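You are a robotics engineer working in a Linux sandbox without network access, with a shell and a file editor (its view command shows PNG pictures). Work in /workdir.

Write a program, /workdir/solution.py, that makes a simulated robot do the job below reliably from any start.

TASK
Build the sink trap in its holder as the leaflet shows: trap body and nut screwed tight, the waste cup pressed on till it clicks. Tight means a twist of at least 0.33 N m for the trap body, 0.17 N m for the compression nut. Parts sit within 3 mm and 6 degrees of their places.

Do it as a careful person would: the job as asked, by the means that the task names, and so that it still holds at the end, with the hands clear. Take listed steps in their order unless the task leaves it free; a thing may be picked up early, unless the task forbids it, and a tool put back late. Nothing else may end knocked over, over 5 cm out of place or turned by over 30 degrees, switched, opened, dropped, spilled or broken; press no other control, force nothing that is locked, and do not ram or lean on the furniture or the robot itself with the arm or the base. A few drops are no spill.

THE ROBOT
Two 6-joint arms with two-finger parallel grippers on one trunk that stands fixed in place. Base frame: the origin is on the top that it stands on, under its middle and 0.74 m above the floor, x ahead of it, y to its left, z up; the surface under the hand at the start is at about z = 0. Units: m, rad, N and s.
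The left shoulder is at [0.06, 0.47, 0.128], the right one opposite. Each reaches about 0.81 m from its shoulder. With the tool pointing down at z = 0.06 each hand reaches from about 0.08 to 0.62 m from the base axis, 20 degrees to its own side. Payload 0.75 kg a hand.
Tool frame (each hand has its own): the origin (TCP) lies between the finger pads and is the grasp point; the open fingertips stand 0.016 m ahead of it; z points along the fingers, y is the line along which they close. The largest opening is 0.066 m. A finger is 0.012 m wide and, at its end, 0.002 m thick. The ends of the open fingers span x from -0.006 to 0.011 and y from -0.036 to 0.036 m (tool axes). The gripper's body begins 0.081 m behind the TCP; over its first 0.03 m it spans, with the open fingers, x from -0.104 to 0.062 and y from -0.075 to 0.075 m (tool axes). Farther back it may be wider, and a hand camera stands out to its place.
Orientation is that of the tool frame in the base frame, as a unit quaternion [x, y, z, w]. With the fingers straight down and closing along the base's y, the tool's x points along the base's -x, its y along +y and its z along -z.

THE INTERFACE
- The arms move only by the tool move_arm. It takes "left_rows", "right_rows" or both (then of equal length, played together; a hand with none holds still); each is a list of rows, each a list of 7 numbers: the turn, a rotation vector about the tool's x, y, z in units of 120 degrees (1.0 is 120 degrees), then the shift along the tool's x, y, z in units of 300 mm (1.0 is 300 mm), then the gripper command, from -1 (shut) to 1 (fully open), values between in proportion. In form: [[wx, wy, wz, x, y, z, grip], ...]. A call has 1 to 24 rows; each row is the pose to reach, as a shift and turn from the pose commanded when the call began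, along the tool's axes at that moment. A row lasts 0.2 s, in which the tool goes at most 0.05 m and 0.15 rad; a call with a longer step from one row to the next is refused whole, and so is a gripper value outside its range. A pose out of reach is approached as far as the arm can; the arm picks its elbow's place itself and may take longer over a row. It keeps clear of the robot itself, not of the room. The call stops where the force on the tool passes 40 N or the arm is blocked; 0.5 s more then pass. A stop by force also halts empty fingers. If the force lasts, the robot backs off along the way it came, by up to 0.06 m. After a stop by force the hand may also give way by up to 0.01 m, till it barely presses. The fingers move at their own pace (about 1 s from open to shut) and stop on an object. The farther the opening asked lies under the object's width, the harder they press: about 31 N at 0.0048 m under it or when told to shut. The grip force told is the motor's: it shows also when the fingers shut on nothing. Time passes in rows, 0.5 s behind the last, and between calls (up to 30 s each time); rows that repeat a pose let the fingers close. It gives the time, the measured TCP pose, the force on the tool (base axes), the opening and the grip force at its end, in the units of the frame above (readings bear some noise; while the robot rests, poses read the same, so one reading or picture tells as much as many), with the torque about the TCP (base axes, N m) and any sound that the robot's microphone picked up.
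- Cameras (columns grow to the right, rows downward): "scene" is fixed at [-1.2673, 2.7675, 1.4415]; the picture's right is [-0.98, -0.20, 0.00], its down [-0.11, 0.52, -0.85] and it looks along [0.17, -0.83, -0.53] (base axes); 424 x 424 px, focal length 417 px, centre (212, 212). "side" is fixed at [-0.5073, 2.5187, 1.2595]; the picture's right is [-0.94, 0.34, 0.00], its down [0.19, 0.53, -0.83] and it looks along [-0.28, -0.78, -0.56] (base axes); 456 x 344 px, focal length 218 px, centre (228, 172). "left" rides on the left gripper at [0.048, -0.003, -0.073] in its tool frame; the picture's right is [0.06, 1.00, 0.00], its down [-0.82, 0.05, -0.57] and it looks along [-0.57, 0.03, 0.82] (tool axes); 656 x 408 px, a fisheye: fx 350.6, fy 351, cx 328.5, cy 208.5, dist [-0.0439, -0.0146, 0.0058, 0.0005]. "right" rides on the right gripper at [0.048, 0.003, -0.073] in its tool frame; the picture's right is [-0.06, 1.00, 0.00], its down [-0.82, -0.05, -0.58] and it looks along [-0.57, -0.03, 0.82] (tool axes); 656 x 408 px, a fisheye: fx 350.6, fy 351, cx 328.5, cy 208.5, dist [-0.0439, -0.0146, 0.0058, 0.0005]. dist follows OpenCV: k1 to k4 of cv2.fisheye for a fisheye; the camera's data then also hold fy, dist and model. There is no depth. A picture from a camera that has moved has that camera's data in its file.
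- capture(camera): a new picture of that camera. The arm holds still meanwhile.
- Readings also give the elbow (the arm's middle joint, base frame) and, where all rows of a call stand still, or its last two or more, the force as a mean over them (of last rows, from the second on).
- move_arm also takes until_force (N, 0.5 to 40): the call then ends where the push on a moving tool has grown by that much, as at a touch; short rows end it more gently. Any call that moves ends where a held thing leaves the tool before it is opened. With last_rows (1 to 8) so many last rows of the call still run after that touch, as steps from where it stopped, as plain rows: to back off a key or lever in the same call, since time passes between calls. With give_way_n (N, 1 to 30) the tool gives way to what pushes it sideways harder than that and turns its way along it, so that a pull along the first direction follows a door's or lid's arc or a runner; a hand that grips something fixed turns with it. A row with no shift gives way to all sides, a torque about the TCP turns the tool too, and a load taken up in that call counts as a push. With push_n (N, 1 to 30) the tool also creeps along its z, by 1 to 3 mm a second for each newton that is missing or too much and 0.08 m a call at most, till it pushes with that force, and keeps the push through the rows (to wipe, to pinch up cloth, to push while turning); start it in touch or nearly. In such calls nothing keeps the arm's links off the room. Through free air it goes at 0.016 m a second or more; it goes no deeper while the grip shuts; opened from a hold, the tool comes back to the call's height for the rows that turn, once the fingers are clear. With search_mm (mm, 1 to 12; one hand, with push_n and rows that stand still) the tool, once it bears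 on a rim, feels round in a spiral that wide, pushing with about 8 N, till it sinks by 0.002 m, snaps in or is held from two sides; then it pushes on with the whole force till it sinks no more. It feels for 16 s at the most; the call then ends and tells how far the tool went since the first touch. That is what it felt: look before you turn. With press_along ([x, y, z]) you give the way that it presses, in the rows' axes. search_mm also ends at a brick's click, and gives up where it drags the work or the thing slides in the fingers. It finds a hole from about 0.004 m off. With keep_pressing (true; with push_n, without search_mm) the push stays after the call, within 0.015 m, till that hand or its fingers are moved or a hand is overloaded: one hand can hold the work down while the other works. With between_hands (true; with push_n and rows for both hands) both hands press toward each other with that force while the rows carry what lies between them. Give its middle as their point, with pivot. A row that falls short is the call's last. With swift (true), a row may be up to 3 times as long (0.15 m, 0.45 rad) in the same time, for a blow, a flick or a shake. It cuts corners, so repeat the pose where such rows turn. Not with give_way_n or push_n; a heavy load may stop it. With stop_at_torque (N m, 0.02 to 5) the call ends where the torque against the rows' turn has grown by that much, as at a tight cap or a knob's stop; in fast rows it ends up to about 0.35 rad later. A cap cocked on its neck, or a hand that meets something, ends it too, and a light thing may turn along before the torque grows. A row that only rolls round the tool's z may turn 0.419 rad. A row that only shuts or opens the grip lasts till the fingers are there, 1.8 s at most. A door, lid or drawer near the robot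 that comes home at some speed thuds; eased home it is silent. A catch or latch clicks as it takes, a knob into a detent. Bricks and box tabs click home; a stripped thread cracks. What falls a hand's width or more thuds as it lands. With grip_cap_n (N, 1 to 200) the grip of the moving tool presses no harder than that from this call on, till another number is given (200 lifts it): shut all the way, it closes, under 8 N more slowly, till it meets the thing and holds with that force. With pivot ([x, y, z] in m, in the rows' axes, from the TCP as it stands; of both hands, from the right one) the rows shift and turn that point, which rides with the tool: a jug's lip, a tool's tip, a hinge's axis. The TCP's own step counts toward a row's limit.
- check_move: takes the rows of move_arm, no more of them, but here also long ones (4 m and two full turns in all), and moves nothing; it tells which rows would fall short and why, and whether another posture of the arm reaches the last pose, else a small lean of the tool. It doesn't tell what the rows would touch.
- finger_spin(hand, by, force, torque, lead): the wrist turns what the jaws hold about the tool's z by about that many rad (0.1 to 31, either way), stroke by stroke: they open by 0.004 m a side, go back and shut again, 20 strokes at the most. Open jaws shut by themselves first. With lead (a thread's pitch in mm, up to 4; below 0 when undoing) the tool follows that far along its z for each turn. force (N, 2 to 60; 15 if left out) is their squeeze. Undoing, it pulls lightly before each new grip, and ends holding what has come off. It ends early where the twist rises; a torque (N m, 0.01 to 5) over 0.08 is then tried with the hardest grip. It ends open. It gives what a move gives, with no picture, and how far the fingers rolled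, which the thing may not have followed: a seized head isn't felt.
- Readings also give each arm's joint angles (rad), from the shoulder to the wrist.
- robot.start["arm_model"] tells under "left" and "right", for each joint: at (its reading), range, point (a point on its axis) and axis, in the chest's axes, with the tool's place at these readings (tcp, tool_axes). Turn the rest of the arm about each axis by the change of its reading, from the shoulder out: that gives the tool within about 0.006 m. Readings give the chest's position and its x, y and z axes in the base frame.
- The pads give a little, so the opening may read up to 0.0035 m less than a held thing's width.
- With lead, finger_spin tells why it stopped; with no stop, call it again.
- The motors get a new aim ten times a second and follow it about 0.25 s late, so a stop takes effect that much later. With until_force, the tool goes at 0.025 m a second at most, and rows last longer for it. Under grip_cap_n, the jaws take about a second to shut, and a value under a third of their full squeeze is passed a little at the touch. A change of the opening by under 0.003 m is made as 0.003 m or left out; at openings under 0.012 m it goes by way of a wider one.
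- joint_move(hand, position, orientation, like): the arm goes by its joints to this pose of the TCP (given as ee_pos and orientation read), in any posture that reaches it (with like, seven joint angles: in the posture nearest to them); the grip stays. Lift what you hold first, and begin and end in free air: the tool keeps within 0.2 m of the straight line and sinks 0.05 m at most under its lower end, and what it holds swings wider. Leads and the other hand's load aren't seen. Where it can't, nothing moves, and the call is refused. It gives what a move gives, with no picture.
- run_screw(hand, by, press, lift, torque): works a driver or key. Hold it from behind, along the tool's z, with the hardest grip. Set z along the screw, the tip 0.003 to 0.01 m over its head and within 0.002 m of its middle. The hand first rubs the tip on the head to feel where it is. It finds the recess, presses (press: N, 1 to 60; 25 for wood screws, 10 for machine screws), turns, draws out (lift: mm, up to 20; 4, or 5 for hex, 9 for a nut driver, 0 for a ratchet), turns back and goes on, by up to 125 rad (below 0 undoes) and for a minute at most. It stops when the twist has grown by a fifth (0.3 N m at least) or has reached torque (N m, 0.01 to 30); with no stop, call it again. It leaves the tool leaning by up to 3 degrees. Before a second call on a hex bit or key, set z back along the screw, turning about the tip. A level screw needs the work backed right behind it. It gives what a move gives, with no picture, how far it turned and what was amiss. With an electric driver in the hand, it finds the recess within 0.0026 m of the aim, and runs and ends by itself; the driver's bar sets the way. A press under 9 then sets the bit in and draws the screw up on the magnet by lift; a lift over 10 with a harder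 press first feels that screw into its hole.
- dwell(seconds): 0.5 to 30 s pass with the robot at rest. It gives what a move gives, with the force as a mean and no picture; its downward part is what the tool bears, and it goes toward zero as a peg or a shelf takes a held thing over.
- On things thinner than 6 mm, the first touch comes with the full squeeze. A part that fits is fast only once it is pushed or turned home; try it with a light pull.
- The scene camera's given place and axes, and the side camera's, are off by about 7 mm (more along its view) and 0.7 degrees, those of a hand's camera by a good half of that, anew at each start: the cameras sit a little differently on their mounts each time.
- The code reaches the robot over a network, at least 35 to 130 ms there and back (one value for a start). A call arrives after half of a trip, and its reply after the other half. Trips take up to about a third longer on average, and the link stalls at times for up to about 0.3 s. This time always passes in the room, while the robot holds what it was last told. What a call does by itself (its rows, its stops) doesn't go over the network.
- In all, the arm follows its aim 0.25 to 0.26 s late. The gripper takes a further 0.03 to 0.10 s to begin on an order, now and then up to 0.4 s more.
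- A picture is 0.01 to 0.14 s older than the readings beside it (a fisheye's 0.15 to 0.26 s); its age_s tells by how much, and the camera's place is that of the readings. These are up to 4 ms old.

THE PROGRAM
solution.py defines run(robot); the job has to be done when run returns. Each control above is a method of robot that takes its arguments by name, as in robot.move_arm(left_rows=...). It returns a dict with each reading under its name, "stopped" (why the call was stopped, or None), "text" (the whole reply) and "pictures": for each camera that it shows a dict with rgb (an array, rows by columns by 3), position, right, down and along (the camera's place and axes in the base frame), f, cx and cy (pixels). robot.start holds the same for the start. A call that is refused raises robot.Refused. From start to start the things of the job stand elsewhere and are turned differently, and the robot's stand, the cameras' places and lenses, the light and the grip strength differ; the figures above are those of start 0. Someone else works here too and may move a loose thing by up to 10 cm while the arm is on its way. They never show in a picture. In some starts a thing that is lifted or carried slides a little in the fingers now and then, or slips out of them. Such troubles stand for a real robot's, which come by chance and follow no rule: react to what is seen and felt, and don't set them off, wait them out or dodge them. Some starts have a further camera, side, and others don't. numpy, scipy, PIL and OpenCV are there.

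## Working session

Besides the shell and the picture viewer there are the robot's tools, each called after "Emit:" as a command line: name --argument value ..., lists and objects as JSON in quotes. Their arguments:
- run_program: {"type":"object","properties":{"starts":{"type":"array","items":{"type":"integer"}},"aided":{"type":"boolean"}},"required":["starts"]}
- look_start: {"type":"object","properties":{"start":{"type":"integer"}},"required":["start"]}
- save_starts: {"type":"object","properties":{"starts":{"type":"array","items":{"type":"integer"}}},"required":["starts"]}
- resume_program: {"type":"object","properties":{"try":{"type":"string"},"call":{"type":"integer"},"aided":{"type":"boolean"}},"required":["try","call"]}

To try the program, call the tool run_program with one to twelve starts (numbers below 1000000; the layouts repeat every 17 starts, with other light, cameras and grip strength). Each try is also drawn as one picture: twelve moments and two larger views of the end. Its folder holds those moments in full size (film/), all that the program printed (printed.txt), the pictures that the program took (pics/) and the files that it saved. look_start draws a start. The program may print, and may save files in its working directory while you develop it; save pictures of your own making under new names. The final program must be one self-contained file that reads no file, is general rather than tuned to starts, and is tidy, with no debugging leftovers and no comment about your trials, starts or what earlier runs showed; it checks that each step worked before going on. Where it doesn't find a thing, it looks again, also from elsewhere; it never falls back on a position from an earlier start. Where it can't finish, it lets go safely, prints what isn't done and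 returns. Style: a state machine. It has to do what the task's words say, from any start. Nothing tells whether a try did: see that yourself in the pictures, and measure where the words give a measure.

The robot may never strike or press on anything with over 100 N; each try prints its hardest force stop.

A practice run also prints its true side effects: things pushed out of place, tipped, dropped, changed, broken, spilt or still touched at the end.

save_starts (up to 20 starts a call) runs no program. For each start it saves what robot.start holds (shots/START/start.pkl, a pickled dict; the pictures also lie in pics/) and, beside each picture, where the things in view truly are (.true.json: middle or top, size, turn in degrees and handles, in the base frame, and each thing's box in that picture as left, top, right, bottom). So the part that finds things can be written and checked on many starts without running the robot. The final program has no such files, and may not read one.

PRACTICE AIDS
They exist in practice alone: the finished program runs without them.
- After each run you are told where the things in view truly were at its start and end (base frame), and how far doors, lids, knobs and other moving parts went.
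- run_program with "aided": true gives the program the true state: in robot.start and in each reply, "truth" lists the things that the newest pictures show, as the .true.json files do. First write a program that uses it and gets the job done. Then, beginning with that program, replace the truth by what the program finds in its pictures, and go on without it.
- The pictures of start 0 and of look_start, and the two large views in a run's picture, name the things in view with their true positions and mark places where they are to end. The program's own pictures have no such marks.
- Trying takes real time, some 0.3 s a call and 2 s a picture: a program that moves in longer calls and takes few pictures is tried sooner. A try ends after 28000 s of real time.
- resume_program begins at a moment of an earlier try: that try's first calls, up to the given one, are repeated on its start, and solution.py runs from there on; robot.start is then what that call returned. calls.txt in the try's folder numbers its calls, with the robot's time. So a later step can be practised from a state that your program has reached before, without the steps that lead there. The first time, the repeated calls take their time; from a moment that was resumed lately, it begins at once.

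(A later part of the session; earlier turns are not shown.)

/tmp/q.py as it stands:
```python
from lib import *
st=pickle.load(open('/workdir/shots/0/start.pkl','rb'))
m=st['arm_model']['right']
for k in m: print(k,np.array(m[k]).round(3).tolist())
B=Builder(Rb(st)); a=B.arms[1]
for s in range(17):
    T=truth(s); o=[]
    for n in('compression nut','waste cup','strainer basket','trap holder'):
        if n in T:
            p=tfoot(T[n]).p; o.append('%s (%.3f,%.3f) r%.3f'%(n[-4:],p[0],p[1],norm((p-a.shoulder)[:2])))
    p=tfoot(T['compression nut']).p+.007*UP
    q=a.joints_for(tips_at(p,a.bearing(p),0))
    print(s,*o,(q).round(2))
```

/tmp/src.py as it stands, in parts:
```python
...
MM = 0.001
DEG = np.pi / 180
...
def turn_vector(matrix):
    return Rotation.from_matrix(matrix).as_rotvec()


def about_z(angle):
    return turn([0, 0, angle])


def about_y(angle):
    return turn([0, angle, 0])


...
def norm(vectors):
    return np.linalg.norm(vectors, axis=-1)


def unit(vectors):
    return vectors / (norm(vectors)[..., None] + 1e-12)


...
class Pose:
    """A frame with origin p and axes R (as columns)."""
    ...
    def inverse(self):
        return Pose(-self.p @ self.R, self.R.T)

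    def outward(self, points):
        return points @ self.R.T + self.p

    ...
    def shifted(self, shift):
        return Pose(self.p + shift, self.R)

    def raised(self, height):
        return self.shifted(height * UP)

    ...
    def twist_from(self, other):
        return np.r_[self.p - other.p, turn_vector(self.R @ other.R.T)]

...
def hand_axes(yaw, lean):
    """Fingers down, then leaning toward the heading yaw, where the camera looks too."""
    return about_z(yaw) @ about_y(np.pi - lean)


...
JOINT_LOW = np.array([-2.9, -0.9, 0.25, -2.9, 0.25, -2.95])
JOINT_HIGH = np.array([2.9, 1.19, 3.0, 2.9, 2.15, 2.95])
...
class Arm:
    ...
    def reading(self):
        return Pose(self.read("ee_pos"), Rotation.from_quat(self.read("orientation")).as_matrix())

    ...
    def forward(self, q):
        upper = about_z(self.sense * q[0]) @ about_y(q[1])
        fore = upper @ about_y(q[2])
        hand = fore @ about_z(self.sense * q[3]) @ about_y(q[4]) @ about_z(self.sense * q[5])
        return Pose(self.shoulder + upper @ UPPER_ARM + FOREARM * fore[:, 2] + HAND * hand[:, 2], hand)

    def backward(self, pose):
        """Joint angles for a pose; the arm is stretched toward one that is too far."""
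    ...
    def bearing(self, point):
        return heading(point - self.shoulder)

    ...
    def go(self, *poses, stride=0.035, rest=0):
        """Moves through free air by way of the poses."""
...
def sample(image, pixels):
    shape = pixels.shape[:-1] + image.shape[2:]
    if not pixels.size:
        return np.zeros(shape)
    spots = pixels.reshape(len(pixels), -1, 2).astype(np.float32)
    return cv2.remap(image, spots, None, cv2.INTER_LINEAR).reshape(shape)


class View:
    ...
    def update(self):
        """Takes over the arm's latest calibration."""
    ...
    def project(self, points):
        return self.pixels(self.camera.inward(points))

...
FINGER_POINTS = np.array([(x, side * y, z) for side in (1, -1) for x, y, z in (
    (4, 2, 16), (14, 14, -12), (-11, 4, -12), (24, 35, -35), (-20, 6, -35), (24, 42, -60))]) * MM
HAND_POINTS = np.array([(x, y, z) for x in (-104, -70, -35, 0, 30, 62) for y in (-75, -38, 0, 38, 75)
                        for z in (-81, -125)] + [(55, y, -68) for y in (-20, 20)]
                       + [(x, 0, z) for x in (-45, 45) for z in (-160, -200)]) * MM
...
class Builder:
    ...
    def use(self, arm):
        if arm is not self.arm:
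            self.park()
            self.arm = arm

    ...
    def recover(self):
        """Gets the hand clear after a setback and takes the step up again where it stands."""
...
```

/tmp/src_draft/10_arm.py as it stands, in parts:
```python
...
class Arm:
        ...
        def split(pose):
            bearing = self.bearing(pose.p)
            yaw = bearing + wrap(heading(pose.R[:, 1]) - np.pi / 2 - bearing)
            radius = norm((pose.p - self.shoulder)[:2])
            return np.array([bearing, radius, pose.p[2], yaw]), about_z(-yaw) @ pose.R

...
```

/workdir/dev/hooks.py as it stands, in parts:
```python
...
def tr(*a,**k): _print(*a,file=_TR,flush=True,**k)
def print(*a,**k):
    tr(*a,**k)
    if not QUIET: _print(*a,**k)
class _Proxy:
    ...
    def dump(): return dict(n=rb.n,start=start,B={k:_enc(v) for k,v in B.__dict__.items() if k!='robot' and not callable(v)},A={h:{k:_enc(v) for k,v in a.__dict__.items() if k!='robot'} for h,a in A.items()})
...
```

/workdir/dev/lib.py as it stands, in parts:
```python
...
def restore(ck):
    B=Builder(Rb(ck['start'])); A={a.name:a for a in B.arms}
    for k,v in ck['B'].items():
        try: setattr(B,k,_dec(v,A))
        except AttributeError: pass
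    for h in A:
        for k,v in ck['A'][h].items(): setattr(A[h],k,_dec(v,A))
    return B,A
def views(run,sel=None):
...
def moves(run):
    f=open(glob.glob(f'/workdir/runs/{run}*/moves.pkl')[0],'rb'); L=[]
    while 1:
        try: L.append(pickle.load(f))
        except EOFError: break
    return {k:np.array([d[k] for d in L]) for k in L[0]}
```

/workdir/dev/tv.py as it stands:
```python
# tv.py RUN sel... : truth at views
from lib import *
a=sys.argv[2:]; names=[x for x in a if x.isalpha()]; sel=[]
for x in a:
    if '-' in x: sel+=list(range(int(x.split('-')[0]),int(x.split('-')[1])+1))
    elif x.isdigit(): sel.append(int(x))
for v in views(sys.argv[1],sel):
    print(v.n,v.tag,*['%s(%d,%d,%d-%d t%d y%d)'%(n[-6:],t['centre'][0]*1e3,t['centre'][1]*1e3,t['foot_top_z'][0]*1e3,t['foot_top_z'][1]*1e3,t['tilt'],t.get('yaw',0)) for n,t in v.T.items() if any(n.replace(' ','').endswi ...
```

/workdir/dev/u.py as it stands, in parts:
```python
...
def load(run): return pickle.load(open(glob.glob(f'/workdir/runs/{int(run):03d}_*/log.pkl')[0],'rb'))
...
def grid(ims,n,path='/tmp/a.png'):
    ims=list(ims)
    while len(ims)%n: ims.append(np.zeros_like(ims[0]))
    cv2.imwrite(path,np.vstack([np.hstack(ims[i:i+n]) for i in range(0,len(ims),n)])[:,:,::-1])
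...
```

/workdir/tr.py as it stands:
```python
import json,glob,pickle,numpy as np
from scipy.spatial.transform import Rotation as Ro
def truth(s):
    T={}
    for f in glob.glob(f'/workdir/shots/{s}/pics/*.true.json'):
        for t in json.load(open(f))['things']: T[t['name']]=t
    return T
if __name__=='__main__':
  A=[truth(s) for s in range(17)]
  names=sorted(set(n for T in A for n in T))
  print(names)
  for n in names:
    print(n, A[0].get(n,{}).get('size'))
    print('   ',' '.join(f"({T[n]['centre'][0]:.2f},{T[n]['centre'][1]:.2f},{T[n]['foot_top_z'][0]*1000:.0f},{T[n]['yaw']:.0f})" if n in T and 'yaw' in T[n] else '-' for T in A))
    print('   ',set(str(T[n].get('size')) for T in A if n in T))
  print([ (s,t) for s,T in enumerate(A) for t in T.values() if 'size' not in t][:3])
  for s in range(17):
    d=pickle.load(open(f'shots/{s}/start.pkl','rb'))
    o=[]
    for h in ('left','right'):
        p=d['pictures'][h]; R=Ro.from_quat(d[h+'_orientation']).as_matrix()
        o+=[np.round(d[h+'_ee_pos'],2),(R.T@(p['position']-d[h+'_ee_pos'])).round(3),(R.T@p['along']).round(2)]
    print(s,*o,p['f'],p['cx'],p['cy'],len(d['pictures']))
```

```bash
cd /workdir/dev && cp /tmp/q.py q.py && python3 q.py
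```

```text
at [0.948, 0.509, 0.0, 0.864, 0.0, 1.786, 0.942]
range [[-3.054, 3.054], [-1.815, 1.222], [0.0, 0.0], [0.035, 3.107], [-3.054, 3.054], [-1.833, 2.199], [-3.054, 3.054]]
point [[0.06, -0.47, -0.048], [0.06, -0.47, 0.0], [0.06, -0.47, 0.0], [0.176, -0.309, 0.233], [0.29, -0.15, 0.272], [0.347, -0.07, 0.292], [0.346, -0.071, 0.187]]
axis [[0.0, 0.0, 1.0], [-0.812, 0.583, 0.0], [0.0, 0.0, 0.0], [-0.812, 0.583, 0.0], [0.572, 0.797, 0.196], [-0.812, 0.583, 0.0], [-0.011, -0.014, -1.0]]Traceback (most recent call last):
  File "/workdir/dev/q.py", line 4, in <module>
    for k in m: print(k,np.array(m[k]).round(3).tolist())
                        ~~~~~~~~~~~~~~~~~~~~^^^
numpy._core._exceptions._UFuncOutputCastingError: Cannot cast ufunc 'multiply' output from dtype('float64') to dtype('bool') with casting rule 'same_kind'
```

```bash
cd /workdir/dev && sed -i '/^for k in m/d' q.py && python3 q.py
```

```text
0  nut (0.230,-0.260) r0.270  cup (0.385,-0.260) r0.387 sket (0.307,-0.260) r0.324 lder (0.346,0.060) r0.602 [ 0.89 -0.03  2.34 -0.    0.83  0.  ]
1  nut (0.163,-0.365) r0.147  cup (0.332,-0.372) r0.289 sket (0.254,-0.374) r0.216 lder (0.288,-0.024) r0.501 [ 0.8  -0.45  2.74  0.    0.85  0.  ]
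2  nut (0.260,-0.261) r0.289  cup (0.441,-0.259) r0.436 sket (0.364,-0.251) r0.375 lder (0.412,0.071) r0.646 [ 0.81  0.03  2.27  0.    0.84 -0.  ]
3  nut (0.173,-0.270) r0.230  cup (0.327,-0.261) r0.339 sket (0.250,-0.266) r0.279 lder (0.193,0.081) r0.567 [ 1.06 -0.15  2.48 -0.    0.81  0.  ]
4  nut (0.123,-0.327) r0.156  cup (0.401,-0.314) r0.375 sket (0.323,-0.318) r0.304 lder (0.263,0.003) r0.515 [ 1.16 -0.4   2.72  0.    0.82 -0.  ]
5  nut (0.158,-0.255) r0.236  cup (0.395,-0.259) r0.396 sket (0.317,-0.264) r0.329 lder (0.339,0.054) r0.594 [ 1.14 -0.12  2.46 -0.    0.79  0.  ]
6  nut (0.101,-0.311) r0.164  cup (0.402,-0.257) r0.403 sket (0.324,-0.265) r0.334 lder (0.259,0.074) r0.579 [ 1.32 -0.36  2.69 -0.    0.81  0.  ]
7  nut (0.170,-0.304) r0.199  cup (0.325,-0.319) r0.305 sket (0.247,-0.311) r0.246 lder (0.294,0.005) r0.530 [ 0.99 -0.25  2.58  0.    0.81  0.  ]
8  nut (0.210,-0.305) r0.223  cup (0.364,-0.322) r0.338 sket (0.287,-0.313) r0.276 lder (0.354,-0.003) r0.552 [ 0.83 -0.17  2.5  -0.    0.81  0.  ]
9  nut (0.114,-0.243) r0.233  cup (0.414,-0.243) r0.421 sket (0.337,-0.252) r0.353 lder (0.320,0.064) r0.594 [ 1.34 -0.13  2.47 -0.    0.79 -0.  ]
10  nut (0.167,-0.307) r0.195  cup (0.322,-0.308) r0.308 sket (0.244,-0.308) r0.245 lder (0.267,0.024) r0.536 [ 0.99 -0.26  2.59  0.    0.81 -0.  ]
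11  nut (0.173,-0.378) r0.146  cup (0.336,-0.344) r0.303 sket (0.258,-0.345) r0.234 lder (0.194,-0.049) r0.442 [ 0.68 -0.46  2.74 -0.    0.85  0.  ]
12  nut (0.173,-0.366) r0.154  cup (0.418,-0.343) r0.380 sket (0.341,-0.351) r0.305 lder (0.279,-0.021) r0.500 [ 0.74 -0.41  2.73  0.    0.82 -0.  ]
13  nut (0.243,-0.244) r0.291  cup (0.418,-0.269) r0.411 sket (0.340,-0.259) r0.351 lder (0.311,0.077) r0.602 [ 0.89  0.03  2.27 -0.    0.84 -0.  ]
14  nut (0.147,-0.249) r0.238  cup (0.385,-0.260) r0.387 sket (0.307,-0.260) r0.324 lder (0.339,0.050) r0.590 [ 1.2  -0.11  2.46 -0.    0.8   0.  ]
15  nut (0.181,-0.355) r0.167  cup (0.435,-0.310) r0.408 sket (0.357,-0.310) r0.337 lder (0.384,0.018) r0.586 [ 0.76 -0.35  2.69 -0.    0.81  0.  ]
16  nut (0.216,-0.343) r0.201  cup (0.370,-0.362) r0.328 sket (0.293,-0.352) r0.261 lder (0.277,-0.029) r0.492 [ 0.68 -0.24  2.57 -0.    0.81  0.  ]
```

```bash
cd /workdir && ls runs/021_start11 runs/021_start11/film; python3 - <<'E'
import tr,numpy as np,pickle
for s in range(17):
    T=tr.truth(s); d=pickle.load(open(f'shots/{s}/start.pkl','rb'))
    print(s,*['%s(%.2f,%.2f,%s)'%(n[:9],*t['centre'][:2],t.get('yaw')) for n,t in T.items() if 'tray' in n or 'leaf' in n or 'holder' in n or ('basket' in n and 'strain' not in n)],np.round(d['pictures']['scene']['position'],2))
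print(sorted(set(n for s in range(17) for n in tr.truth(s))))
E
```

```text
runs/021_start11:
calls.txt
ck
film
film.png
moves.pkl
pics
printed.txt
solution.py
trace.txt
views.pkl

runs/021_start11/film:
00_0s.png
01_28s.png
02_68s.png
03_111s.png
04_139s.png
05_194s.png
06_240s.png
07_333s.png
08_413s.png
09_509s.png
10_697s.png
11_752s.png
0 trap hold(0.35,0.06,132.0) grey part(0.30,0.33,-81.0) black par(0.30,-0.21,-90.0) sink trap(0.60,0.11,-94.0) [-1.27  2.77  1.44]
1 trap hold(0.29,-0.02,-105.0) sink trap(0.54,0.07,-97.0) grey part(0.26,0.24,-89.0) black par(0.25,-0.33,-88.0) [-0.72  2.24  1.51]
2 trap hold(0.41,0.07,140.0) black par(0.37,-0.21,-96.0) grey part(0.35,0.34,-90.0) sink trap(0.65,0.00,-91.0) [-1.08  2.62  1.02]
3 trap hold(0.19,0.08,-179.0) black par(0.24,-0.22,-87.0) sink trap(0.53,0.10,-90.0) grey part(0.27,0.32,-95.0) washing b(0.36,-0.52,180.0) [ 0.34 -0.38  1.48]
4 trap hold(0.26,0.00,-36.0) grey part(0.33,0.27,-85.0) black par(0.32,-0.27,-87.0) sink trap(0.58,-0.00,-90.0) [-1.48  2.5   0.93]
5 trap hold(0.34,0.05,135.0) grey part(0.30,0.33,-87.0) sink trap(0.58,0.14,-86.0) black par(0.31,-0.22,-87.0) [-1.71  2.76  1.14]
6 trap hold(0.26,0.07,-24.0) black par(0.32,-0.22,-84.0) grey part(0.30,0.34,-89.0) sink trap(0.60,0.12,-95.0) [-1.4   2.64  0.74]
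7 trap hold(0.29,0.01,165.0) black par(0.25,-0.27,-96.0) sink trap(0.55,0.01,-89.0) grey part(0.28,0.25,-93.0) washing b(0.36,-0.57,180.0) [-1.19  2.72  1.49]
8 trap hold(0.35,-0.00,-171.0) black par(0.29,-0.27,-96.0) grey part(0.33,0.26,-93.0) sink trap(0.59,0.02,-89.0) [ 0.52 -0.26  1.51]
9 trap hold(0.32,0.06,77.0) grey part(0.32,0.32,-93.0) black par(0.33,-0.21,-83.0) sink trap(0.60,0.06,-87.0) [-1.7   2.16  1.39]
10 trap hold(0.27,0.02,-26.0) washing b(0.36,-0.57,180.0) grey part(0.26,0.27,-90.0) sink trap(0.51,-0.03,-89.0) black par(0.24,-0.26,-91.0) [ 0.49 -0.3   1.52]
11 trap hold(0.19,-0.05,-80.0) sink trap(0.55,-0.11,-95.0) grey part(0.26,0.21,-92.0) black par(0.26,-0.30,-89.0) washing b(0.36,-0.62,-180.0) [ 0.26 -0.59  1.45]
12 trap hold(0.28,-0.02,-173.0) black par(0.33,-0.31,-84.0) grey part(0.30,0.23,-90.0) sink trap(0.60,-0.02,-89.0) washing b(0.41,-0.62,-180.0) [-1.22  2.51  1.02]
13 trap hold(0.31,0.08,-48.0) black par(0.34,-0.21,-97.0) grey part(0.35,0.34,-90.0) sink trap(0.63,0.11,-88.0) [-1.5   2.17  1.47]
14 trap hold(0.34,0.05,-115.0) black par(0.30,-0.21,-90.0) grey part(0.32,0.32,-93.0) sink trap(0.60,0.07,-86.0) [-1.53  2.15  1.51]
15 trap hold(0.38,0.02,17.0) grey part(0.35,0.28,-87.0) black par(0.35,-0.27,-90.0) sink trap(0.65,-0.03,-95.0) [-0.51  2.72  0.62]
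16 trap hold(0.28,-0.03,152.0) grey part(0.35,0.23,-91.0) black par(0.30,-0.31,-97.0) sink trap(0.60,-0.02,-87.0) [ 0.34 -0.58  1.43]
['black parts tray', 'bowl seal', 'compression nut', 'grey parts tray', 'inlet pipe', 'pipe seal', 'sediment catcher', 'sink trap leaflet', 'strainer basket', 'thrust ring', 'trap body', 'trap bowl', 'trap holder', 'washing basket', 'waste cup', 'yellow t-shirt']
```

View /workdir/runs/021_start11/film.png

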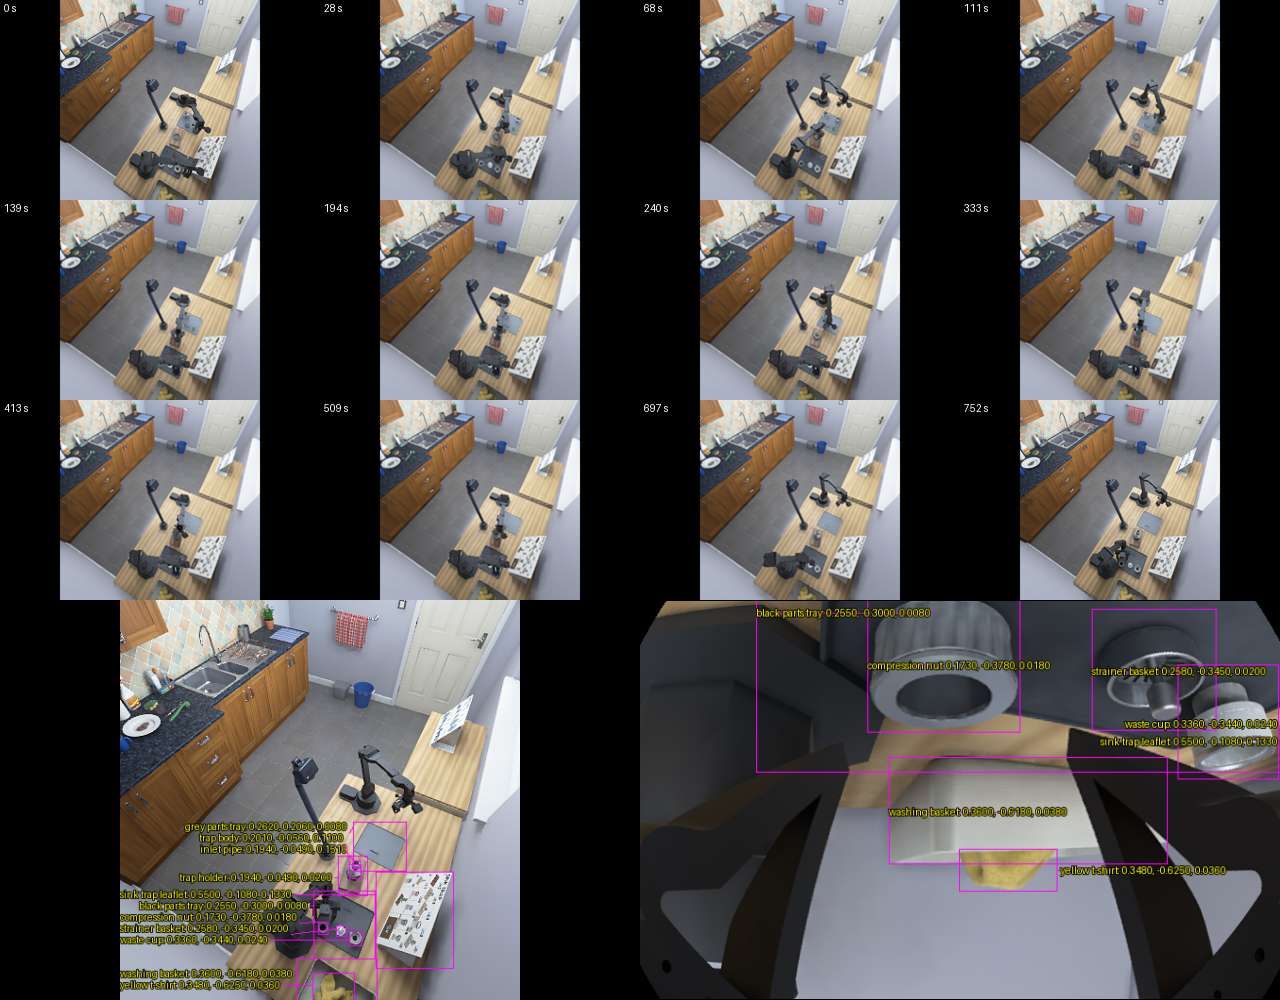

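```bash
cd /workdir && ./c.sh 021_start8 '3|7' 'trap holder|CAR|ALI|REL|PIC|LOC|locate|pick'; ./c.sh 021_start11 '3' 'trap holder|CAR|ALI|REL|PIC|LOC|locate|pick'; grep -h "out of reach" runs/021_start11/trace.txt | head -3; grep -n "#" runs/019_start0/trace.txt | cut -c1-200 | head -20; cd dev; python3 tv.py 021_start8 200-480 holder body bowl | uniq -f1 | tail -8
```

```text
##### 021_start8
[3] h.49 h.5 target .14 9 [-2.6 -3 .4] -.0 INS308 h.49 miss [-.5 -.5 .3] INS331 inspect .53 520 [.9 -.2 5] .3 121 SCR335 screw right 9 5 5.0 stroke [.2 -.7 5.8] 31 -7.5 .08 .0406 stroke [.2 -2.1 3.5] 31 -3.7 .09 .0406 stroke [.3 -1.6 1.4] 31 -6.3 .12 .0406 stroke [.6 -1.3 -1.1] 31 -.2 .11 .0406 stroke [-.5 -1.9 1.6] 31 -.2 .09 .0405 stroke [1.1 -2.1 .1] 31 -.7 .09 .0403 stroke [1.5 -1.4 .4] 31 -.8 .11 .04 stroke [1.6 -2.1 -1.4] 30 .3 .08 .0393 stroke [1.9 -2.3 .5] 31 -.6 .1 .0393 stroke [1.9 -1.4 1] 31 .5 .13 .0393 stroke [2 -2.3 3.7] 31 -5.6 .07 .0393 stroke [.5 -2.3 -.6] 32 .2 .07 .0393 stroke [2.9 -2.1 2.3] 31 -.3 .09 .0393 stroke [.6 -3 -1.6] 31 -1.5 .08 .0393 #459 move_arm: stopped in row 8 (right hand): the torque grew by the amount asked stroke [1.2 -1.8 -.3] 26 .8 -.04 .0405 hard 30.9 .0405 7/7 2/0 -2/6 0/6 2/12 12/7 12/4 7/12 12/6 10/12 24/7 16/12 25/7 21/11 28/11 31/10 37/11 44/10 41/12 37/12 37/12 33/11 34/16 37/7 37/13 37/14 33/12 36/5 22/15 28/12 16/9 8/15 7/14 20/12 38/9 35/16 45/7 34/16 49/7 turned -23 [-1.5 1 -4.2] .0392 trap body, screw: it is not tight yet REC525 INS527 inspect .55 508 [-.6 .3 -.5] .1 -69 SCR531 screw left 13 5 .0 #546 move_arm: stopped in row 3 (left hand): the torque grew by the amount asked stroke [.8 1.5 2.8] 42 -1.2 -.26 .0398 hard 30.8 .0398 1/7 3/7 0/9 1/3 3/12 0/0 4/9 7/15 5/3 1/6 5/12 8/1 7/7 8/12 15/6 6/10 17/16 28/9 23/17 32/6 31/12 28/14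 16/15 23/11 21/7 23/13 28/1 27/16 38/8 35/16 46/13 55/6 50/14 turned -15 [-.2 .4 -3.1] .0389 INS605 inspect .59 479 [.1 .1 -1.5] .5 -71
[7] h.68 h.66 target .6 13 [-1.4 .1 -.6] .0 INS844 h.41 miss [-.1 .4 .7] INS876 inspect .62 179 [.1 .2 4.9] .2 116 SCR880 screw left 13 10 4.9 stroke [.2 2.9 6.1] -51 -5.6 .07 .0518 stroke [-.3 2.4 .8] -52 -.7 .03 .0517 stroke [-4 -3.3 3.1] -51 .1 .01 .0508 stroke [-2.9 1.7 -1.3] -51 .0 .1 .0503 stroke [-4.3 .9 -2.9] -51 -1.4 .06 .0511 stroke [-5.9 -1 1] -52 -1.1 .08 .0517 stroke [-5.3 -2 1.9] -52 -.3 .08 .0519 stroke [-6.6 -1.6 -.8] -52 -.7 .09 .0515 stroke [-5.4 -1.2 2.5] -52 -1.2 .12 .0503 #979 move_arm: stopped in row 5 (left hand): the torque grew by the amount asked stroke [.9 -.8 -1.9] 19 .6 .02 .0503 hard 31.0 .0504 -1/0 7/10 6/5 6/6 5/7 2/6 7/11 14/8 18/16 11/5 14/11 22/11 25/12 22/12 25/13 28/8 22/11 28/13 28/11 28/14 31/8 turned -11 [.1 -0 -.2] .0504 INS1026 inspect .66 167 [1 -.7 -1.6] .6 116

##### 021_start11
[3] h.44 held .0399 .42 [-0 .3 -1.7 -.3 -.6 .1] target .55 8 [-1.6 -4.4 1.4] -.0 INS282 h.45 miss [1.2 -1 .1] INS307 inspect .6 512 [.2 .7 6.4] .4 127 SCR311 screw left 13 0 6.4 stroke [2.7 .4 -.3] -46 4.3 .02 .0403 stroke [3.4 1.1 -.2] -46 -1.4 .08 .0407 stroke [.3 -1.1 3.5] -46 -6.2 .07 .0407 stroke [2.3 .7 -.3] -46 .0 .08 .0403 stroke [2.7 -.6 4.1] -46 -2.9 .06 .0395 stroke [3.5 .8 -.4] -46 1.6 .09 .0393 stroke [2.8 .9 .6] -46 3.8 .04 .0395 stroke [2.3 .5 -.3] -46 8.4 .03 .0403 stroke [3.9 2.4 -1.1] -46 -5.5 .06 .0407 #374 move_arm: stopped in row 8 (left hand): the torque grew by the amount asked stroke [2.1 2.8 -3.6] -1 -.4 -.18 .0397 hard 30.0 .039 5/8 -2/10 0/0 7/9 5/6 2/13 7/3 6/15 18/8 11/11 17/14 18/8 10/14 27/4 30/8 30/15 36/11 48/15 50/11 turned -7 [.2 -.7 -.3] .039 INS416 inspect .6 486 [.4 -.5 -.7] .5 -46
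   #579 move_arm: right hand out of reach, approached as far as the arm can: row 2 (row 2: the arm would meet the robot's body; short by 0.021 m and 0.0 rad)
compression nut, pick: out of reach
   #584 move_arm: right hand out of reach, approached as far as the arm can: row 10 (row 10: the arm would meet the robot's body; short by 0.011 m and 0.14 rad)
331:   #330 move_arm: stopped in row 19 (left hand): the held thing left the tool; the commanded pose is now the measured one
667:   #746 move_arm: the right upper arm leant on something, up to 65 N | hardest press of base, trunk or arm so far: 50 N | stops so far: 1 | stopped in row 8 (right hand): the arm was blocked (uppe
670:   #747 move_arm: hardest press of base, trunk or arm so far: 50 N | stops so far: 1
671:   #748 move_arm: the right upper arm leant on something, up to 27 N | hardest press of base, trunk or arm so far: 50 N | stops so far: 1
674:   #749 move_arm: the right upper arm leant on something, up to 34 N | hardest press of base, trunk or arm so far: 50 N | stops so far: 1
675:   #750 move_arm: hardest press of base, trunk or arm so far: 50 N | stops so far: 1
677:   #752 move_arm: hardest press of base, trunk or arm so far: 50 N | stops so far: 1
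680:   #754 move_arm: hardest press of base, trunk or arm so far: 50 N | stops so far: 1
682:   #756 move_arm: hardest press of base, trunk or arm so far: 50 N | stops so far: 1
685:   #758 move_arm: hardest press of base, trunk or arm so far: 50 N | stops so far: 1
687:   #760 move_arm: hardest press of base, trunk or arm so far: 50 N | stops so far: 1
690:   #762 move_arm: hardest press of base, trunk or arm so far: 50 N | stops so far: 1
691:   #763 move_arm: hardest press of base, trunk or arm so far: 50 N | stops so far: 1
693:   #765 move_arm: hardest press of base, trunk or arm so far: 50 N | stops so far: 1
696:   #767 move_arm: hardest press of base, trunk or arm so far: 50 N | stops so far: 1
698:   #769 move_arm: hardest press of base, trunk or arm so far: 50 N | stops so far: 1
701:   #771 move_arm: hardest press of base, trunk or arm so far: 50 N | stops so far: 1
702:   #772 move_arm: hardest press of base, trunk or arm so far: 50 N | stops so far: 1
704:   #774 move_arm: hardest press of base, trunk or arm so far: 50 N | stops so far: 1
707:   #776 move_arm: hardest press of base, trunk or arm so far: 50 N | stops so far: 1
241 2inspect holder(354,-3,0-39 t0 y-171) p bowl(355,-2,25-87 t0 y-52) p body(279,442,0-68 t0 y172)
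272 2inspect holder(354,-3,0-39 t0 y-171) p bowl(355,-3,25-87 t0 y-51) p body(279,442,0-68 t0 y172)
277 3locate holder(354,-3,0-39 t0 y-171) p bowl(355,-3,25-87 t0 y-51) p body(279,442,0-68 t0 y172)
281 3pick holder(354,-3,0-39 t0 y-171) p bowl(355,-3,25-87 t0 y-51) p body(279,442,0-68 t0 y172)
297 3pick holder(354,-3,0-39 t0 y-171) p bowl(355,-3,25-87 t0 y-51) p body(276,441,24-92 t1 y172)
300 3align holder(354,-3,0-39 t0 y-171) p bowl(355,-3,25-87 t0 y-51) p body(349,4,106-176 t1 y120)
322 3insert holder(354,-3,0-39 t0 y-171) p bowl(355,-3,25-87 t0 y-51) p body(350,6,82-150 t0 y120)
333 3inspect holder(354,-3,0-39 t0 y-171) p bowl(355,-3,25-87 t0 y-51) p body(350,6,82-150 t0 y120)
```

```bash
cd /workdir/dev && cat > q.py <<'E'
from lib import *
for run in ('021_start11','021_start8','019_start2'):
    M=moves(run); ck=pickle.load(open(sorted(glob.glob(f'/workdir/runs/{run}*/ck/*3screw.pkl'))[0],'rb')); B,A=restore(ck)
    for h,a in A.items():
        sel=np.where((M['arm']==h)&(M['rows']<=2))[0]
        X=[];Y=[]
        for i in sel:
            q=M['q'][i]; J=np.array([a.forward(q+d).twist_from(a.forward(q)) for d in 1e-5*np.eye(6)])/1e-5
            X.append(M['qc'][i]-q); Y.append(-J@np.r_[M['F'][i],M['T'][i]])
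        X=np.array(X);Y=np.array(Y); ok=np.diff(M['n'][sel])==1
        dX=np.diff(X,axis=0)[ok]; dY=np.diff(Y,axis=0)[ok]
        print(run,h,len(sel),*['%.0f(%.2f)'%(np.polyfit(dX[:,j],dY[:,j],1)[0],np.corrcoef(dX[:,j],dY[:,j])[0,1]) for j in range(6)],' | ',*['%.0f(%.2f)'%(np.polyfit(X[:,j],Y[:,j],1)[0],np.corrcoef(X[:,j],Y[:,j])[0,1]) for j in range(6)])
M=moves('019_start0'); ck=pickle.load(open(sorted(glob.glob(f'/workdir/runs/019_start0*/ck/*1pick.pkl'))[0],'rb')); B,A=restore(ck); a=A['right']
for i in np.where((M['n']>744)&(M['n']<751))[0]:
    q=M['qj'][i]; print(M['n'][i],q.round(2),(a.shoulder+about_z(a.sense*q[0])@about_y(q[1])@[0,0,.3]).round(3))
E
python3 q.py; grep -h "leant" ../runs/019_start11/trace.txt | head -3 | cut -c1-300
```

```text
021_start11 left 262 13(0.04) 29(0.11) 92(0.27) 7(0.12) 73(0.24) 4(0.41)  |  11(0.11) 59(0.38) 149(0.68) 3(0.16) -73(-0.29) 4(0.76)
021_start11 right 137 25(0.15) 81(0.43) 140(0.52) 8(0.12) 12(0.08) 1(0.07)  |  5(0.09) 74(0.52) 109(0.66) 6(0.29) -15(-0.11) -0(-0.02)
021_start8 left 430 23(0.08) 8(0.03) 52(0.15) -1(-0.01) 73(0.22) 4(0.43)  |  33(0.35) 56(0.38) 47(0.30) 6(0.21) -30(-0.17) 2(0.58)
021_start8 right 471 8(0.03) 16(0.06) 68(0.22) 5(0.08) 41(0.14) 4(0.40)  |  57(0.67) 86(0.54) 117(0.55) 12(0.33) -51(-0.23) 6(0.82)
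   #194 move_arm: the right upper arm leant on something, up to 266 N | hardest press of base, trunk or arm so far: 264 N | stops so far: 1 | stopped in row 7 (right hand): the arm was blocked (upper arm on something outside); the commanded pose is now the measured one
   #195 move_arm: the right upper arm leant on something, up to 33 N | hardest press of base, trunk or arm so far: 264 N | stops so far: 1
   #196 move_arm: the right upper arm leant on something, up to 6 N | hardest press of base, trunk or arm so far: 264 N | stops so far: 1Traceback (most recent call last):
  File "/workdir/dev/q.py", line 3, in <module>
    M=moves(run); ck=pickle.load(open(sorted(glob.glob(f'/workdir/runs/{run}*/ck/*3screw.pkl'))[0],'rb')); B,A=restore(ck)
  File "/workdir/dev/lib.py", line 49, in moves
    f=open(glob.glob(f'/workdir/runs/{run}*/moves.pkl')[0],'rb'); L=[]
           ~~~~~~~~~~~~~~~~~~~~~~~~~~~~~~~~~~~~~~~~~~~~^^^
IndexError: list index out of range
```

```bash
cd /workdir/dev && cat > q.py <<'E'
from lib import *
np.set_printoptions(precision=2)
for run,tag in (('021_start8','8press'),('021_start11','2press'),('021_start11','5press')):
    M=moves(run); ck=pickle.load(open(sorted(glob.glob(f'/workdir/runs/{run}*/ck/*3screw.pkl'))[0],'rb')); B,A=restore(ck)
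    sel=np.where((M['tag']==tag))[0]
    if not len(sel): continue
    k=sel[np.argmax(M['F'][sel,2])]
    for i in range(k-12,k+3):
        a=A[M['arm'][i]];q=M['q'][i]; J=np.array([a.forward(q+d).twist_from(a.forward(q)) for d in 1e-5*np.eye(6)])/1e-5
        print(M['n'][i],(M['p'][i]-M['p'][k])/MM,M['F'][i],M['T'][i],((M['qc'][i]-q)/DEG).round(1),(-J@np.r_[M['F'][i],0,0,0]).round(1)[[1,2,4]])
E
python3 q.py | sed 's/  */ /g; s/\[ /[/g; s/ \]/]/g; s/\b0\././g'
```

```text
1105 [-.05 .65 1.56] [.6 1.6 12.1] [-.25 .17 -.05] [-.4 .6 2.1 -.1 -.9 -.4] [6.6 4.4 .9]
1106 [.57 .67 1.4] [4.5 8.1 16.3] [-.35 .13 -.04] [-.1 .4 2.3 -.6 -.9 -.] [8.3 7. 2.6]
1107 [.17 .47 1.39] [4.9 8.9 15.1] [-.25 .26 .03] [-.2 .3 2.5 -.5 -1. .1] [7.5 6.7 2.7]
1108 [.07 .17 1.4] [5.5 8.1 16.] [-.27 .27 .03] [-.2 .5 2.4 -.4 -.9 .1] [8.1 7. 2.7]
1109 [.1 .19 1.11] [4.4 7.3 17.2] [-.27 .26 .01] [-.1 1.6 1.2 -.5 .3 .3] [8.8 7.3 2.6]
1110 [.01 -.01 1.01] [-1. -3.2 14.] [.11 . .06] [-.2 2.1 1. -.4 .5 .1] [8. 4.4 .1]
1111 [-.1 -.2 1.01] [-4.9 -7. 12.6] [.08 -.11 -.01] [-.1 2.1 1.3 -.5 .1 .] [7.7 3.2 -1.]
1112 [. -.2 .91] [-4.8 -6.5 13.7] [.15 -.03 .03] [-.1 2.2 1.4 -.5 .1 -.] [8.2 3.6 -.8]
1113 [-.01 -.21 .8] [-1.7 -2.3 18.] [-.08 .04 -.01] [-.1 2.3 1.5 -.5 .2 -.1] [10.2 5.9 .4]
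1114 [.1 -.2 .6] [-3.1 -5.1 17.5] [.14 -.05 .06] [-.1 2.5 1.6 -.5 .2 -.1] [10.2 5.2 -.2]
1115 [-.31 -.41 .4] [-2.3 -3.7 19.3] [-.1 .14 .02] [-.1 2.7 1.4 -.5 .3 -.2] [11. 6.1 .2]
1116 [-.21 -.21 .31] [-.3 -.4 21.6] [-.18 .16 -.01] [-.1 2.8 1.4 -.5 .3 -.2] [12. 7.5 1.1]
1117 [. . .] [.1 .7 25.2] [-.42 .31 -.06] [-.1 2.9 1.4 -.4 .5 -.3] [13.9 8.9 1.5]
1118 [.28 .48 .38] [-5.3 -9.3 14.5] [.06 -.08 .02] [-.2 2.5 1.3 -.3 .2 -.3] [8.9 3.5 -1.3]
1119 [.17 .47 .37] [1.5 .8 13.] [.14 -.23 .02] [-.2 1. 1.6 -.3 -.1 -.3] [7.1 4.7 1.]
228 [103.68 417.26 108.61] [5.7 -2.4 2.7] [.01 .18 .04] [.8 -. -. -.9 -. .9] [.3 2.2 1.2]
229 [-.8 .12 21.85] [-.1 1. 3.1] [-.26 .06 .05] [-.3 .1 .1 .6 -.2 -.1] [1.4 1.1 .2]
230 [-.32 .43 17.43] [-.5 .5 2.] [-.16 -.05 .03] [-.4 -.1 .3 .9 -.4 -.4] [.9 .7 .1]
231 [.37 .34 15.03] [.3 2.7 6.1] [-.32 -.05 .02] [-.4 -. .4 1.1 -.5 -.7] [2.7 2.5 .5]
232 [.06 .14 10.39] [.7 1.3 3.1] [-.26 -.01 .03] [-.4 -.2 .5 1.1 -.7 -1.] [1.4 1.3 .3]
233 [-.79 .56 6.] [. 2.7 2.5] [-.27 .02 .01] [-.3 -. .2 .9 -.2 -.5] [1.2 1.5 .5]
234 [-.2 -.23 2.09] [.2 1.8 3.4] [-.19 .06 .03] [-.3 .1 -.1 1. .1 -.2] [1.6 1.5 .3]
235 [-.5 -.22 .78] [-1.4 -4.9 -.9] [.13 -.1 .04] [-.2 .1 -.5 .9 .2 -.3] [-.6 -1.8 -1.]
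236 [-.2 -.22 .19] [.6 1.4 4.6] [-.31 .05 -.02] [-.2 .2 -.2 .9 .1 -.4] [2.1 1.7 .3]
237 [-.09 -.32 .18] [-1.1 -4.1 5.4] [-.1 -.22 .01] [-.1 .3 . .8 -.2 -.6] [2.2 .3 -.9]
238 [-.09 -.22 .08] [-1.7 -4.8 7.] [-.26 -.18 -.05] [-.1 .4 .1 .8 -.5 -.7] [2.9 .4 -1.]
239 [.11 -.12 .08] [-1.2 -2.9 11.8] [-.44 -.13 .] [-. .5 .3 .8 -.7 -.7] [5.1 2.4 -.7]
240 [. . .] [-1.1 -2.6 12.8] [-.38 .09 -.03] [-.1 .7 .3 1. -.8 -.8] [5.5 2.8 -.6]
241 [.1 -.01 .09] [-1.9 -5.2 2.4] [-.06 -.15 -.04] [-. -.5 -.5 .9 -.1 -.4] [.9 -1. -1.1]
242 [.6 1.48 3.6] [-2.2 -7. -2.2] [.24 -.07 .02] [. -.7 -. .7 -.3 .1] [-1.2 -2.8 -1.5]
```

```bash
cd /workdir/dev && cat > q.py <<'E'
from lib import *
ims=[]
for run in ('021_start0','021_start11'):
    V=views(run,lambda d:d['tag'] in('0survey','0locate')); cal=V[-1].B.arms[1]
    V=[v for v in V if v.arm.name=='right']
    xs=np.arange(-.05,.6,.002); ys=np.arange(-.95,-.2,.002); P=np.dstack(np.meshgrid(xs,ys,[0.]))
    for v in V:
        v.arm.errors=cal.errors; v.arm.seen_mount=cal.seen_mount; v.update()
    V.sort(key=lambda v:v.camera.R[1,2])
    for v in V[:2]:
        im=sample(v.picture['rgb'].astype(np.uint8),v.project(P)).copy()
        for y in np.arange(-.9,-.25,.05):
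            r=int((y-ys[0])/.002); cv2.line(im,(0,r),(25,r),(255,0,0)); cv2.putText(im,'%.2f'%y,(28,r+4),0,.35,(255,0,0))
        ims.append(im)
grid(ims,4)
print(truth(3)['washing basket'])
E
python3 q.py
```

```text
{'name': 'washing basket', 'centre': [0.36, -0.518, 0.038], 'size': [0.3, 0.224, 0.075], 'yaw': 180.0, 'tilt': 0, 'foot_top_z': [0.0, 0.075], 'box': [-42, 47, 28, 195]}
```

View /tmp/a.png

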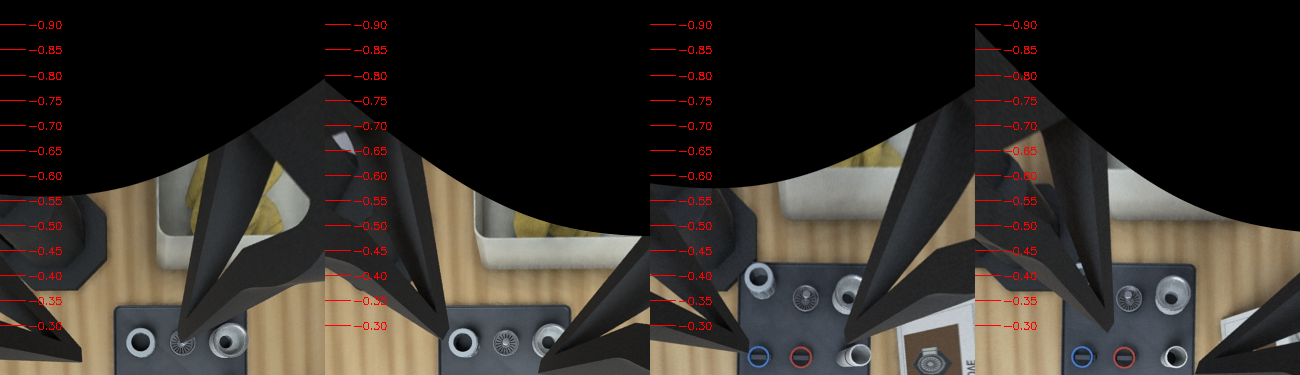

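```bash
cd /workdir/dev && cat > q.py <<'E'
from lib import *
for run in ('019_start0','019_start11'):
  for f in sorted(glob.glob(f'/workdir/runs/{run}/ck/*recover.pkl'))[:6]:
    B,A=restore(pickle.load(open(f,'rb'))); a=A['right']; q=a.joints
    print(run,f.split('/')[-1],q.round(2),(a.shoulder+about_z(a.sense*q[0])@about_y(q[1])@[0,0,.3]).round(3))
for run in ('021_start0','021_start11','021_start8'):
    M=moves(run); q=M['qj'][M['arm']=='right']; print(run,(-.3*np.sin(q[:,1])*np.sin(q[:,0])).max())
E
python3 q.py
```

```text
019_start0 286_3recover.pkl [ 0.61 -0.35  2.04 -0.04  1.45  0.1 ] [-0.025 -0.53   0.409]
019_start0 702_3recover.pkl [ 0.61 -0.35  2.04 -0.04  1.45  0.1 ] [-0.025 -0.53   0.409]
019_start0 746_3recover.pkl [ 0.77 -0.66  2.5   0.04  0.98 -0.07] [-0.072 -0.598  0.365]
019_start11 122_1recover.pkl [ 0.58 -0.34  2.02  0.02  1.48  0.16] [-0.023 -0.524  0.411]
019_start11 164_1recover.pkl [ 0.58 -0.34  2.02  0.02  1.48  0.16] [-0.023 -0.524  0.411]
019_start11 194_1recover.pkl [ 2.06 -1.1   2.58 -0.41  1.52  1.19] [ 0.185 -0.707  0.263]
019_start11 197_1recover.pkl [ 2.   -1.07  2.45 -0.38  1.6   1.07] [ 0.17  -0.708  0.272]
019_start11 220_1recover.pkl [ 1.21 -0.3   1.98 -0.03  1.44  0.44] [ 0.028 -0.553  0.414]
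021_start0 0.07608698062314337
021_start11 0.08477614590389053
021_start8 0.080278183745547
```

```bash
cd /workdir && cat > dev/e4.py <<'E'

def experiment(B,rb):
    arm=B.arms[1]; rng=np.random.default_rng(0); out=[]
    def rows(ps): return [np.r_[turn_vector(s.R)/(120*DEG),s.p/.3,1].tolist() for s in (arm.command.inverse()*p for p in ps)]
    while len(out)<400:
        r=rng.uniform(.08,.26); b=rng.uniform(.4,1.4); p=arm.shoulder*[1,1,0]+[r*np.cos(b),r*np.sin(b),rng.uniform(.02,.25)]
        if len(out)>=300: p=np.array([rng.uniform(.08,.22),rng.uniform(-.15,.05),rng.uniform(.02,.25)]); b=arm.bearing(p)
        pose=Pose(p,hand_axes(b+rng.uniform(-2.4,2.4),rng.uniform(-.4,.8))); q=arm.backward(pose)
        if not(np.all(q>JOINT_LOW) and np.all(q<JOINT_HIGH)) or norm(arm.forward(q).p-p)>1e-3: continue
        rep=rb.r.check_move(right_rows=rows([pose])); out.append((pose.p,pose.R,q,rep['text']))
        if len(out)==1: tr(list(rep))
    pickle.dump(out,open('check.pkl','wb'))
    B.use(arm); home=Pose([.3,-.25,.2],hand_axes(.7,0)); arm.go(home,rest=3); tr(arm.reading.p/MM,arm.command.p/MM)
    c=arm.command; d=unit((c.p-arm.shoulder)*[1,1,0])
    P=[c.shifted(-d*k*.02).raised(-.012*k) for k in range(1,11)]
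    rep=rb.move_arm(right_rows=rows(P)); tr(rep['right_ee_pos'],P[-1].p)
    arm.command=P[-1]
    rep=rb.move_arm(right_rows=rows(P[::-1][1:]+[c]*3)); tr(rep['right_ee_pos'])
E
ls runs/021_start11/ck | grep -E "7loc|3scr|3insp"; ./mk.py from=021_start11:7locate exp=dev/e4.py
```

```text
307_3inspect.pkl
311_3screw.pkl
416_3inspect.pkl
571_7locate.pkl
581_7locate.pkl
586_7locate.pkl
591_7locate.pkl
609_7locate.pkl
resume /workdir/runs/021_start11/ck/571_7locate.pkl
```

Emit:
resume_program --try "021_start11" --call 571 --aided true

```text
start 11: the program ran to its end; ended at 708 s after 403 calls; force stops 0; side effects: none; picture: runs/022_start11/film.png
truly, at the start (base frame, m): trap holder middle [0.194, -0.049, 0.02], turned -80.0 degrees; trap bowl middle [0.339, 0.263, 0.035], turned -92.0 degrees; sediment catcher middle [0.335, 0.143, 0.034], turned -92.0 degrees; bowl seal middle [0.25, 0.146, 0.015], turned -92.0 degrees; inlet pipe middle [0.334, -0.234, 0.041], turned -89.0 degrees; pipe seal middle [0.249, -0.235, 0.016], turned -89.0 degrees; thrust ring middle [0.169, -0.237, 0.015], turned -89.0 degrees; strainer basket middle [0.258, -0.345, 0.02], turned -89.0 degrees; trap body middle [0.184, 0.265, 0.038], turned 23.0 degrees; compression nut middle [0.173, -0.378, 0.018], turned -41.0 degrees; waste cup middle [0.336, -0.344, 0.024], turned -89.0 degrees; sink trap leaflet middle [0.55, -0.108, 0.133], turned -95.0 degrees; grey parts tray middle [0.262, 0.206, 0.008], turned -92.0 degrees; black parts tray middle [0.255, -0.3, 0.008], turned -89.0 degrees; yellow t-shirt middle [0.348, -0.625, 0.036], its own corners (two of the hem, then the upper outer ends) [[0.313, -0.57, 0.006], [0.327, -0.609, 0.006], [0.299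, -0.704, 0.009], [0.441, -0.588, 0.005]], the middle of its top edge [0.394, -0.705, 0.013], 25% lying open; washing basket middle [0.36, -0.618, 0.038], turned -180.0 degrees
truly, at the end (base frame, m): trap holder middle [0.194, -0.049, 0.02], turned -80.0 degrees; trap bowl middle [0.194, -0.049, 0.056], turned -82.0 degrees; sediment catcher middle [0.194, -0.049, 0.071], turned -91.0 degrees; bowl seal middle [0.194, -0.049, 0.074], turned -151.0 degrees; inlet pipe middle [0.194, -0.049, 0.151], turned -104.0 degrees; pipe seal middle [0.194, -0.049, 0.148], turned -30.0 degrees; thrust ring middle [0.194, -0.049, 0.155], turned -26.0 degrees; strainer basket middle [0.258, -0.345, 0.02], turned -89.0 degrees; trap body middle [0.201, -0.056, 0.11], turned -47.0 degrees; compression nut middle [0.173, -0.378, 0.018], turned -41.0 degrees; waste cup middle [0.336, -0.344, 0.024], turned -89.0 degrees; black parts tray middle [0.255, -0.3, 0.008], turned -89.0 degrees; grey parts tray middle [0.262, 0.206, 0.008], turned -92.0 degrees; sink trap leaflet middle [0.55, -0.108, 0.133], turned -95.0 degrees; yellow t-shirt middle [0.348, -0.625, 0.036], its own corners (two of the hem, then the upper outer ends) [[0.313, -0.57, 0.006], [0.327, -0.609, 0.006], [0.299, -0.704, 0.009], [0.441, -0.588, 0.005]], the middle of its top edge [0.394, -0.705, 0.013], 25% lying open; washing basket middle [0.36, -0.618, 0.038], turned -180.0 degrees
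END  574
```

```bash
cd /workdir/dev && cut -c1-500 ../runs/022*/trace.txt; cat > q.py <<'E'
from lib import *
import re,collections
O=pickle.load(open(glob.glob('/workdir/runs/022*/check.pkl')[0],'rb'))
for t,n in collections.Counter(re.sub(r'-?\d+\.?\d*','#',o[3]) for o in O).most_common(8): print(n,t[:330])
sh=np.array([.06,-.47,.128]); F=FINGER_POINTS+np.sign(FINGER_POINTS)*[0,.033,0]
for name,sel,c in (('base',O[:300],sh),('mast',O[300:],np.array([.03,0,0]))):
  for top in (.12,.16,.2,.3,1):
    d=[]
    for p,R,q,t in sel:
        P=Pose(p,R).outward(np.vstack([HAND_POINTS,F])); P=P[P[:,2]<top]
        d.append((norm((P-c)[:,:2]).min() if len(P) else .3,'body' in t or 'itself' in t,q[2]))
    d=np.array(d); print(name,top,'bad',np.percentile(d[d[:,1]>0,0],[0,50,90,100]).round(3) if d[:,1].any() else '',int(d[:,1].sum()),'ok',np.percentile(d[d[:,1]==0,0],[0,5,20]).round(3))
E
python3 q.py
```

```text
['stopped', 'text', 'right hand would fall short', 'truth', 'pictures']
[ 298.9 -251.6  194.9] [ 297.56 -252.2   199.29]
   #573 move_arm: right hand out of reach, approached as far as the arm can: row 10 (row 10: the arm would meet the robot's body; short by 0.006 m and 0.0 rad)
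[0.1556, -0.3851, 0.0807] [ 0.15 -0.39  0.08]
[0.3017, -0.251, 0.1998]
344 every row is in reach
28 right hand would fall short: row # (row #: the arm would meet the robot's body; short by # m and # rad; no clear posture reaches the last pose from here)
14 right hand would fall short: row # (row #: joint # at its end (# is at the shoulder); short by # m and # rad; another posture of the arm reaches the last pose)
13 right hand would fall short: row # (row #: the arm would meet the robot's body; short by # m and # rad; no clear posture reaches the last pose from here; it does with the tool turned by [#, #, #] rad about the base axes)
1 right hand would fall short: row # (row #: joint # at its end (# is at the shoulder); short by # m and # rad; no clear posture reaches the last pose from here)
base 0.12 bad [0.001 0.06  0.09  0.098] 39 ok [0.065 0.097 0.133]
base 0.16 bad [0.001 0.047 0.076 0.093] 39 ok [0.03  0.064 0.103]
base 0.2 bad [0.001 0.038 0.068 0.079] 39 ok [0.018 0.058 0.09 ]
base 0.3 bad [0.001 0.034 0.068 0.079] 39 ok [0.008 0.035 0.066]
base 1 bad [0.001 0.034 0.068 0.079] 39 ok [0.008 0.025 0.057]
mast 0.12 bad [0.011 0.011 0.011 0.011] 2 ok [0.01  0.034 0.096]
mast 0.16 bad [0.01  0.011 0.011 0.011] 2 ok [0.01  0.018 0.057]
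mast 0.2 bad [0.01  0.011 0.011 0.011] 2 ok [0.005 0.012 0.042]
mast 0.3 bad [0.01  0.011 0.011 0.011] 2 ok [0.003 0.006 0.02 ]
mast 1 bad [0.01  0.011 0.011 0.011] 2 ok [0.003 0.006 0.017]
```

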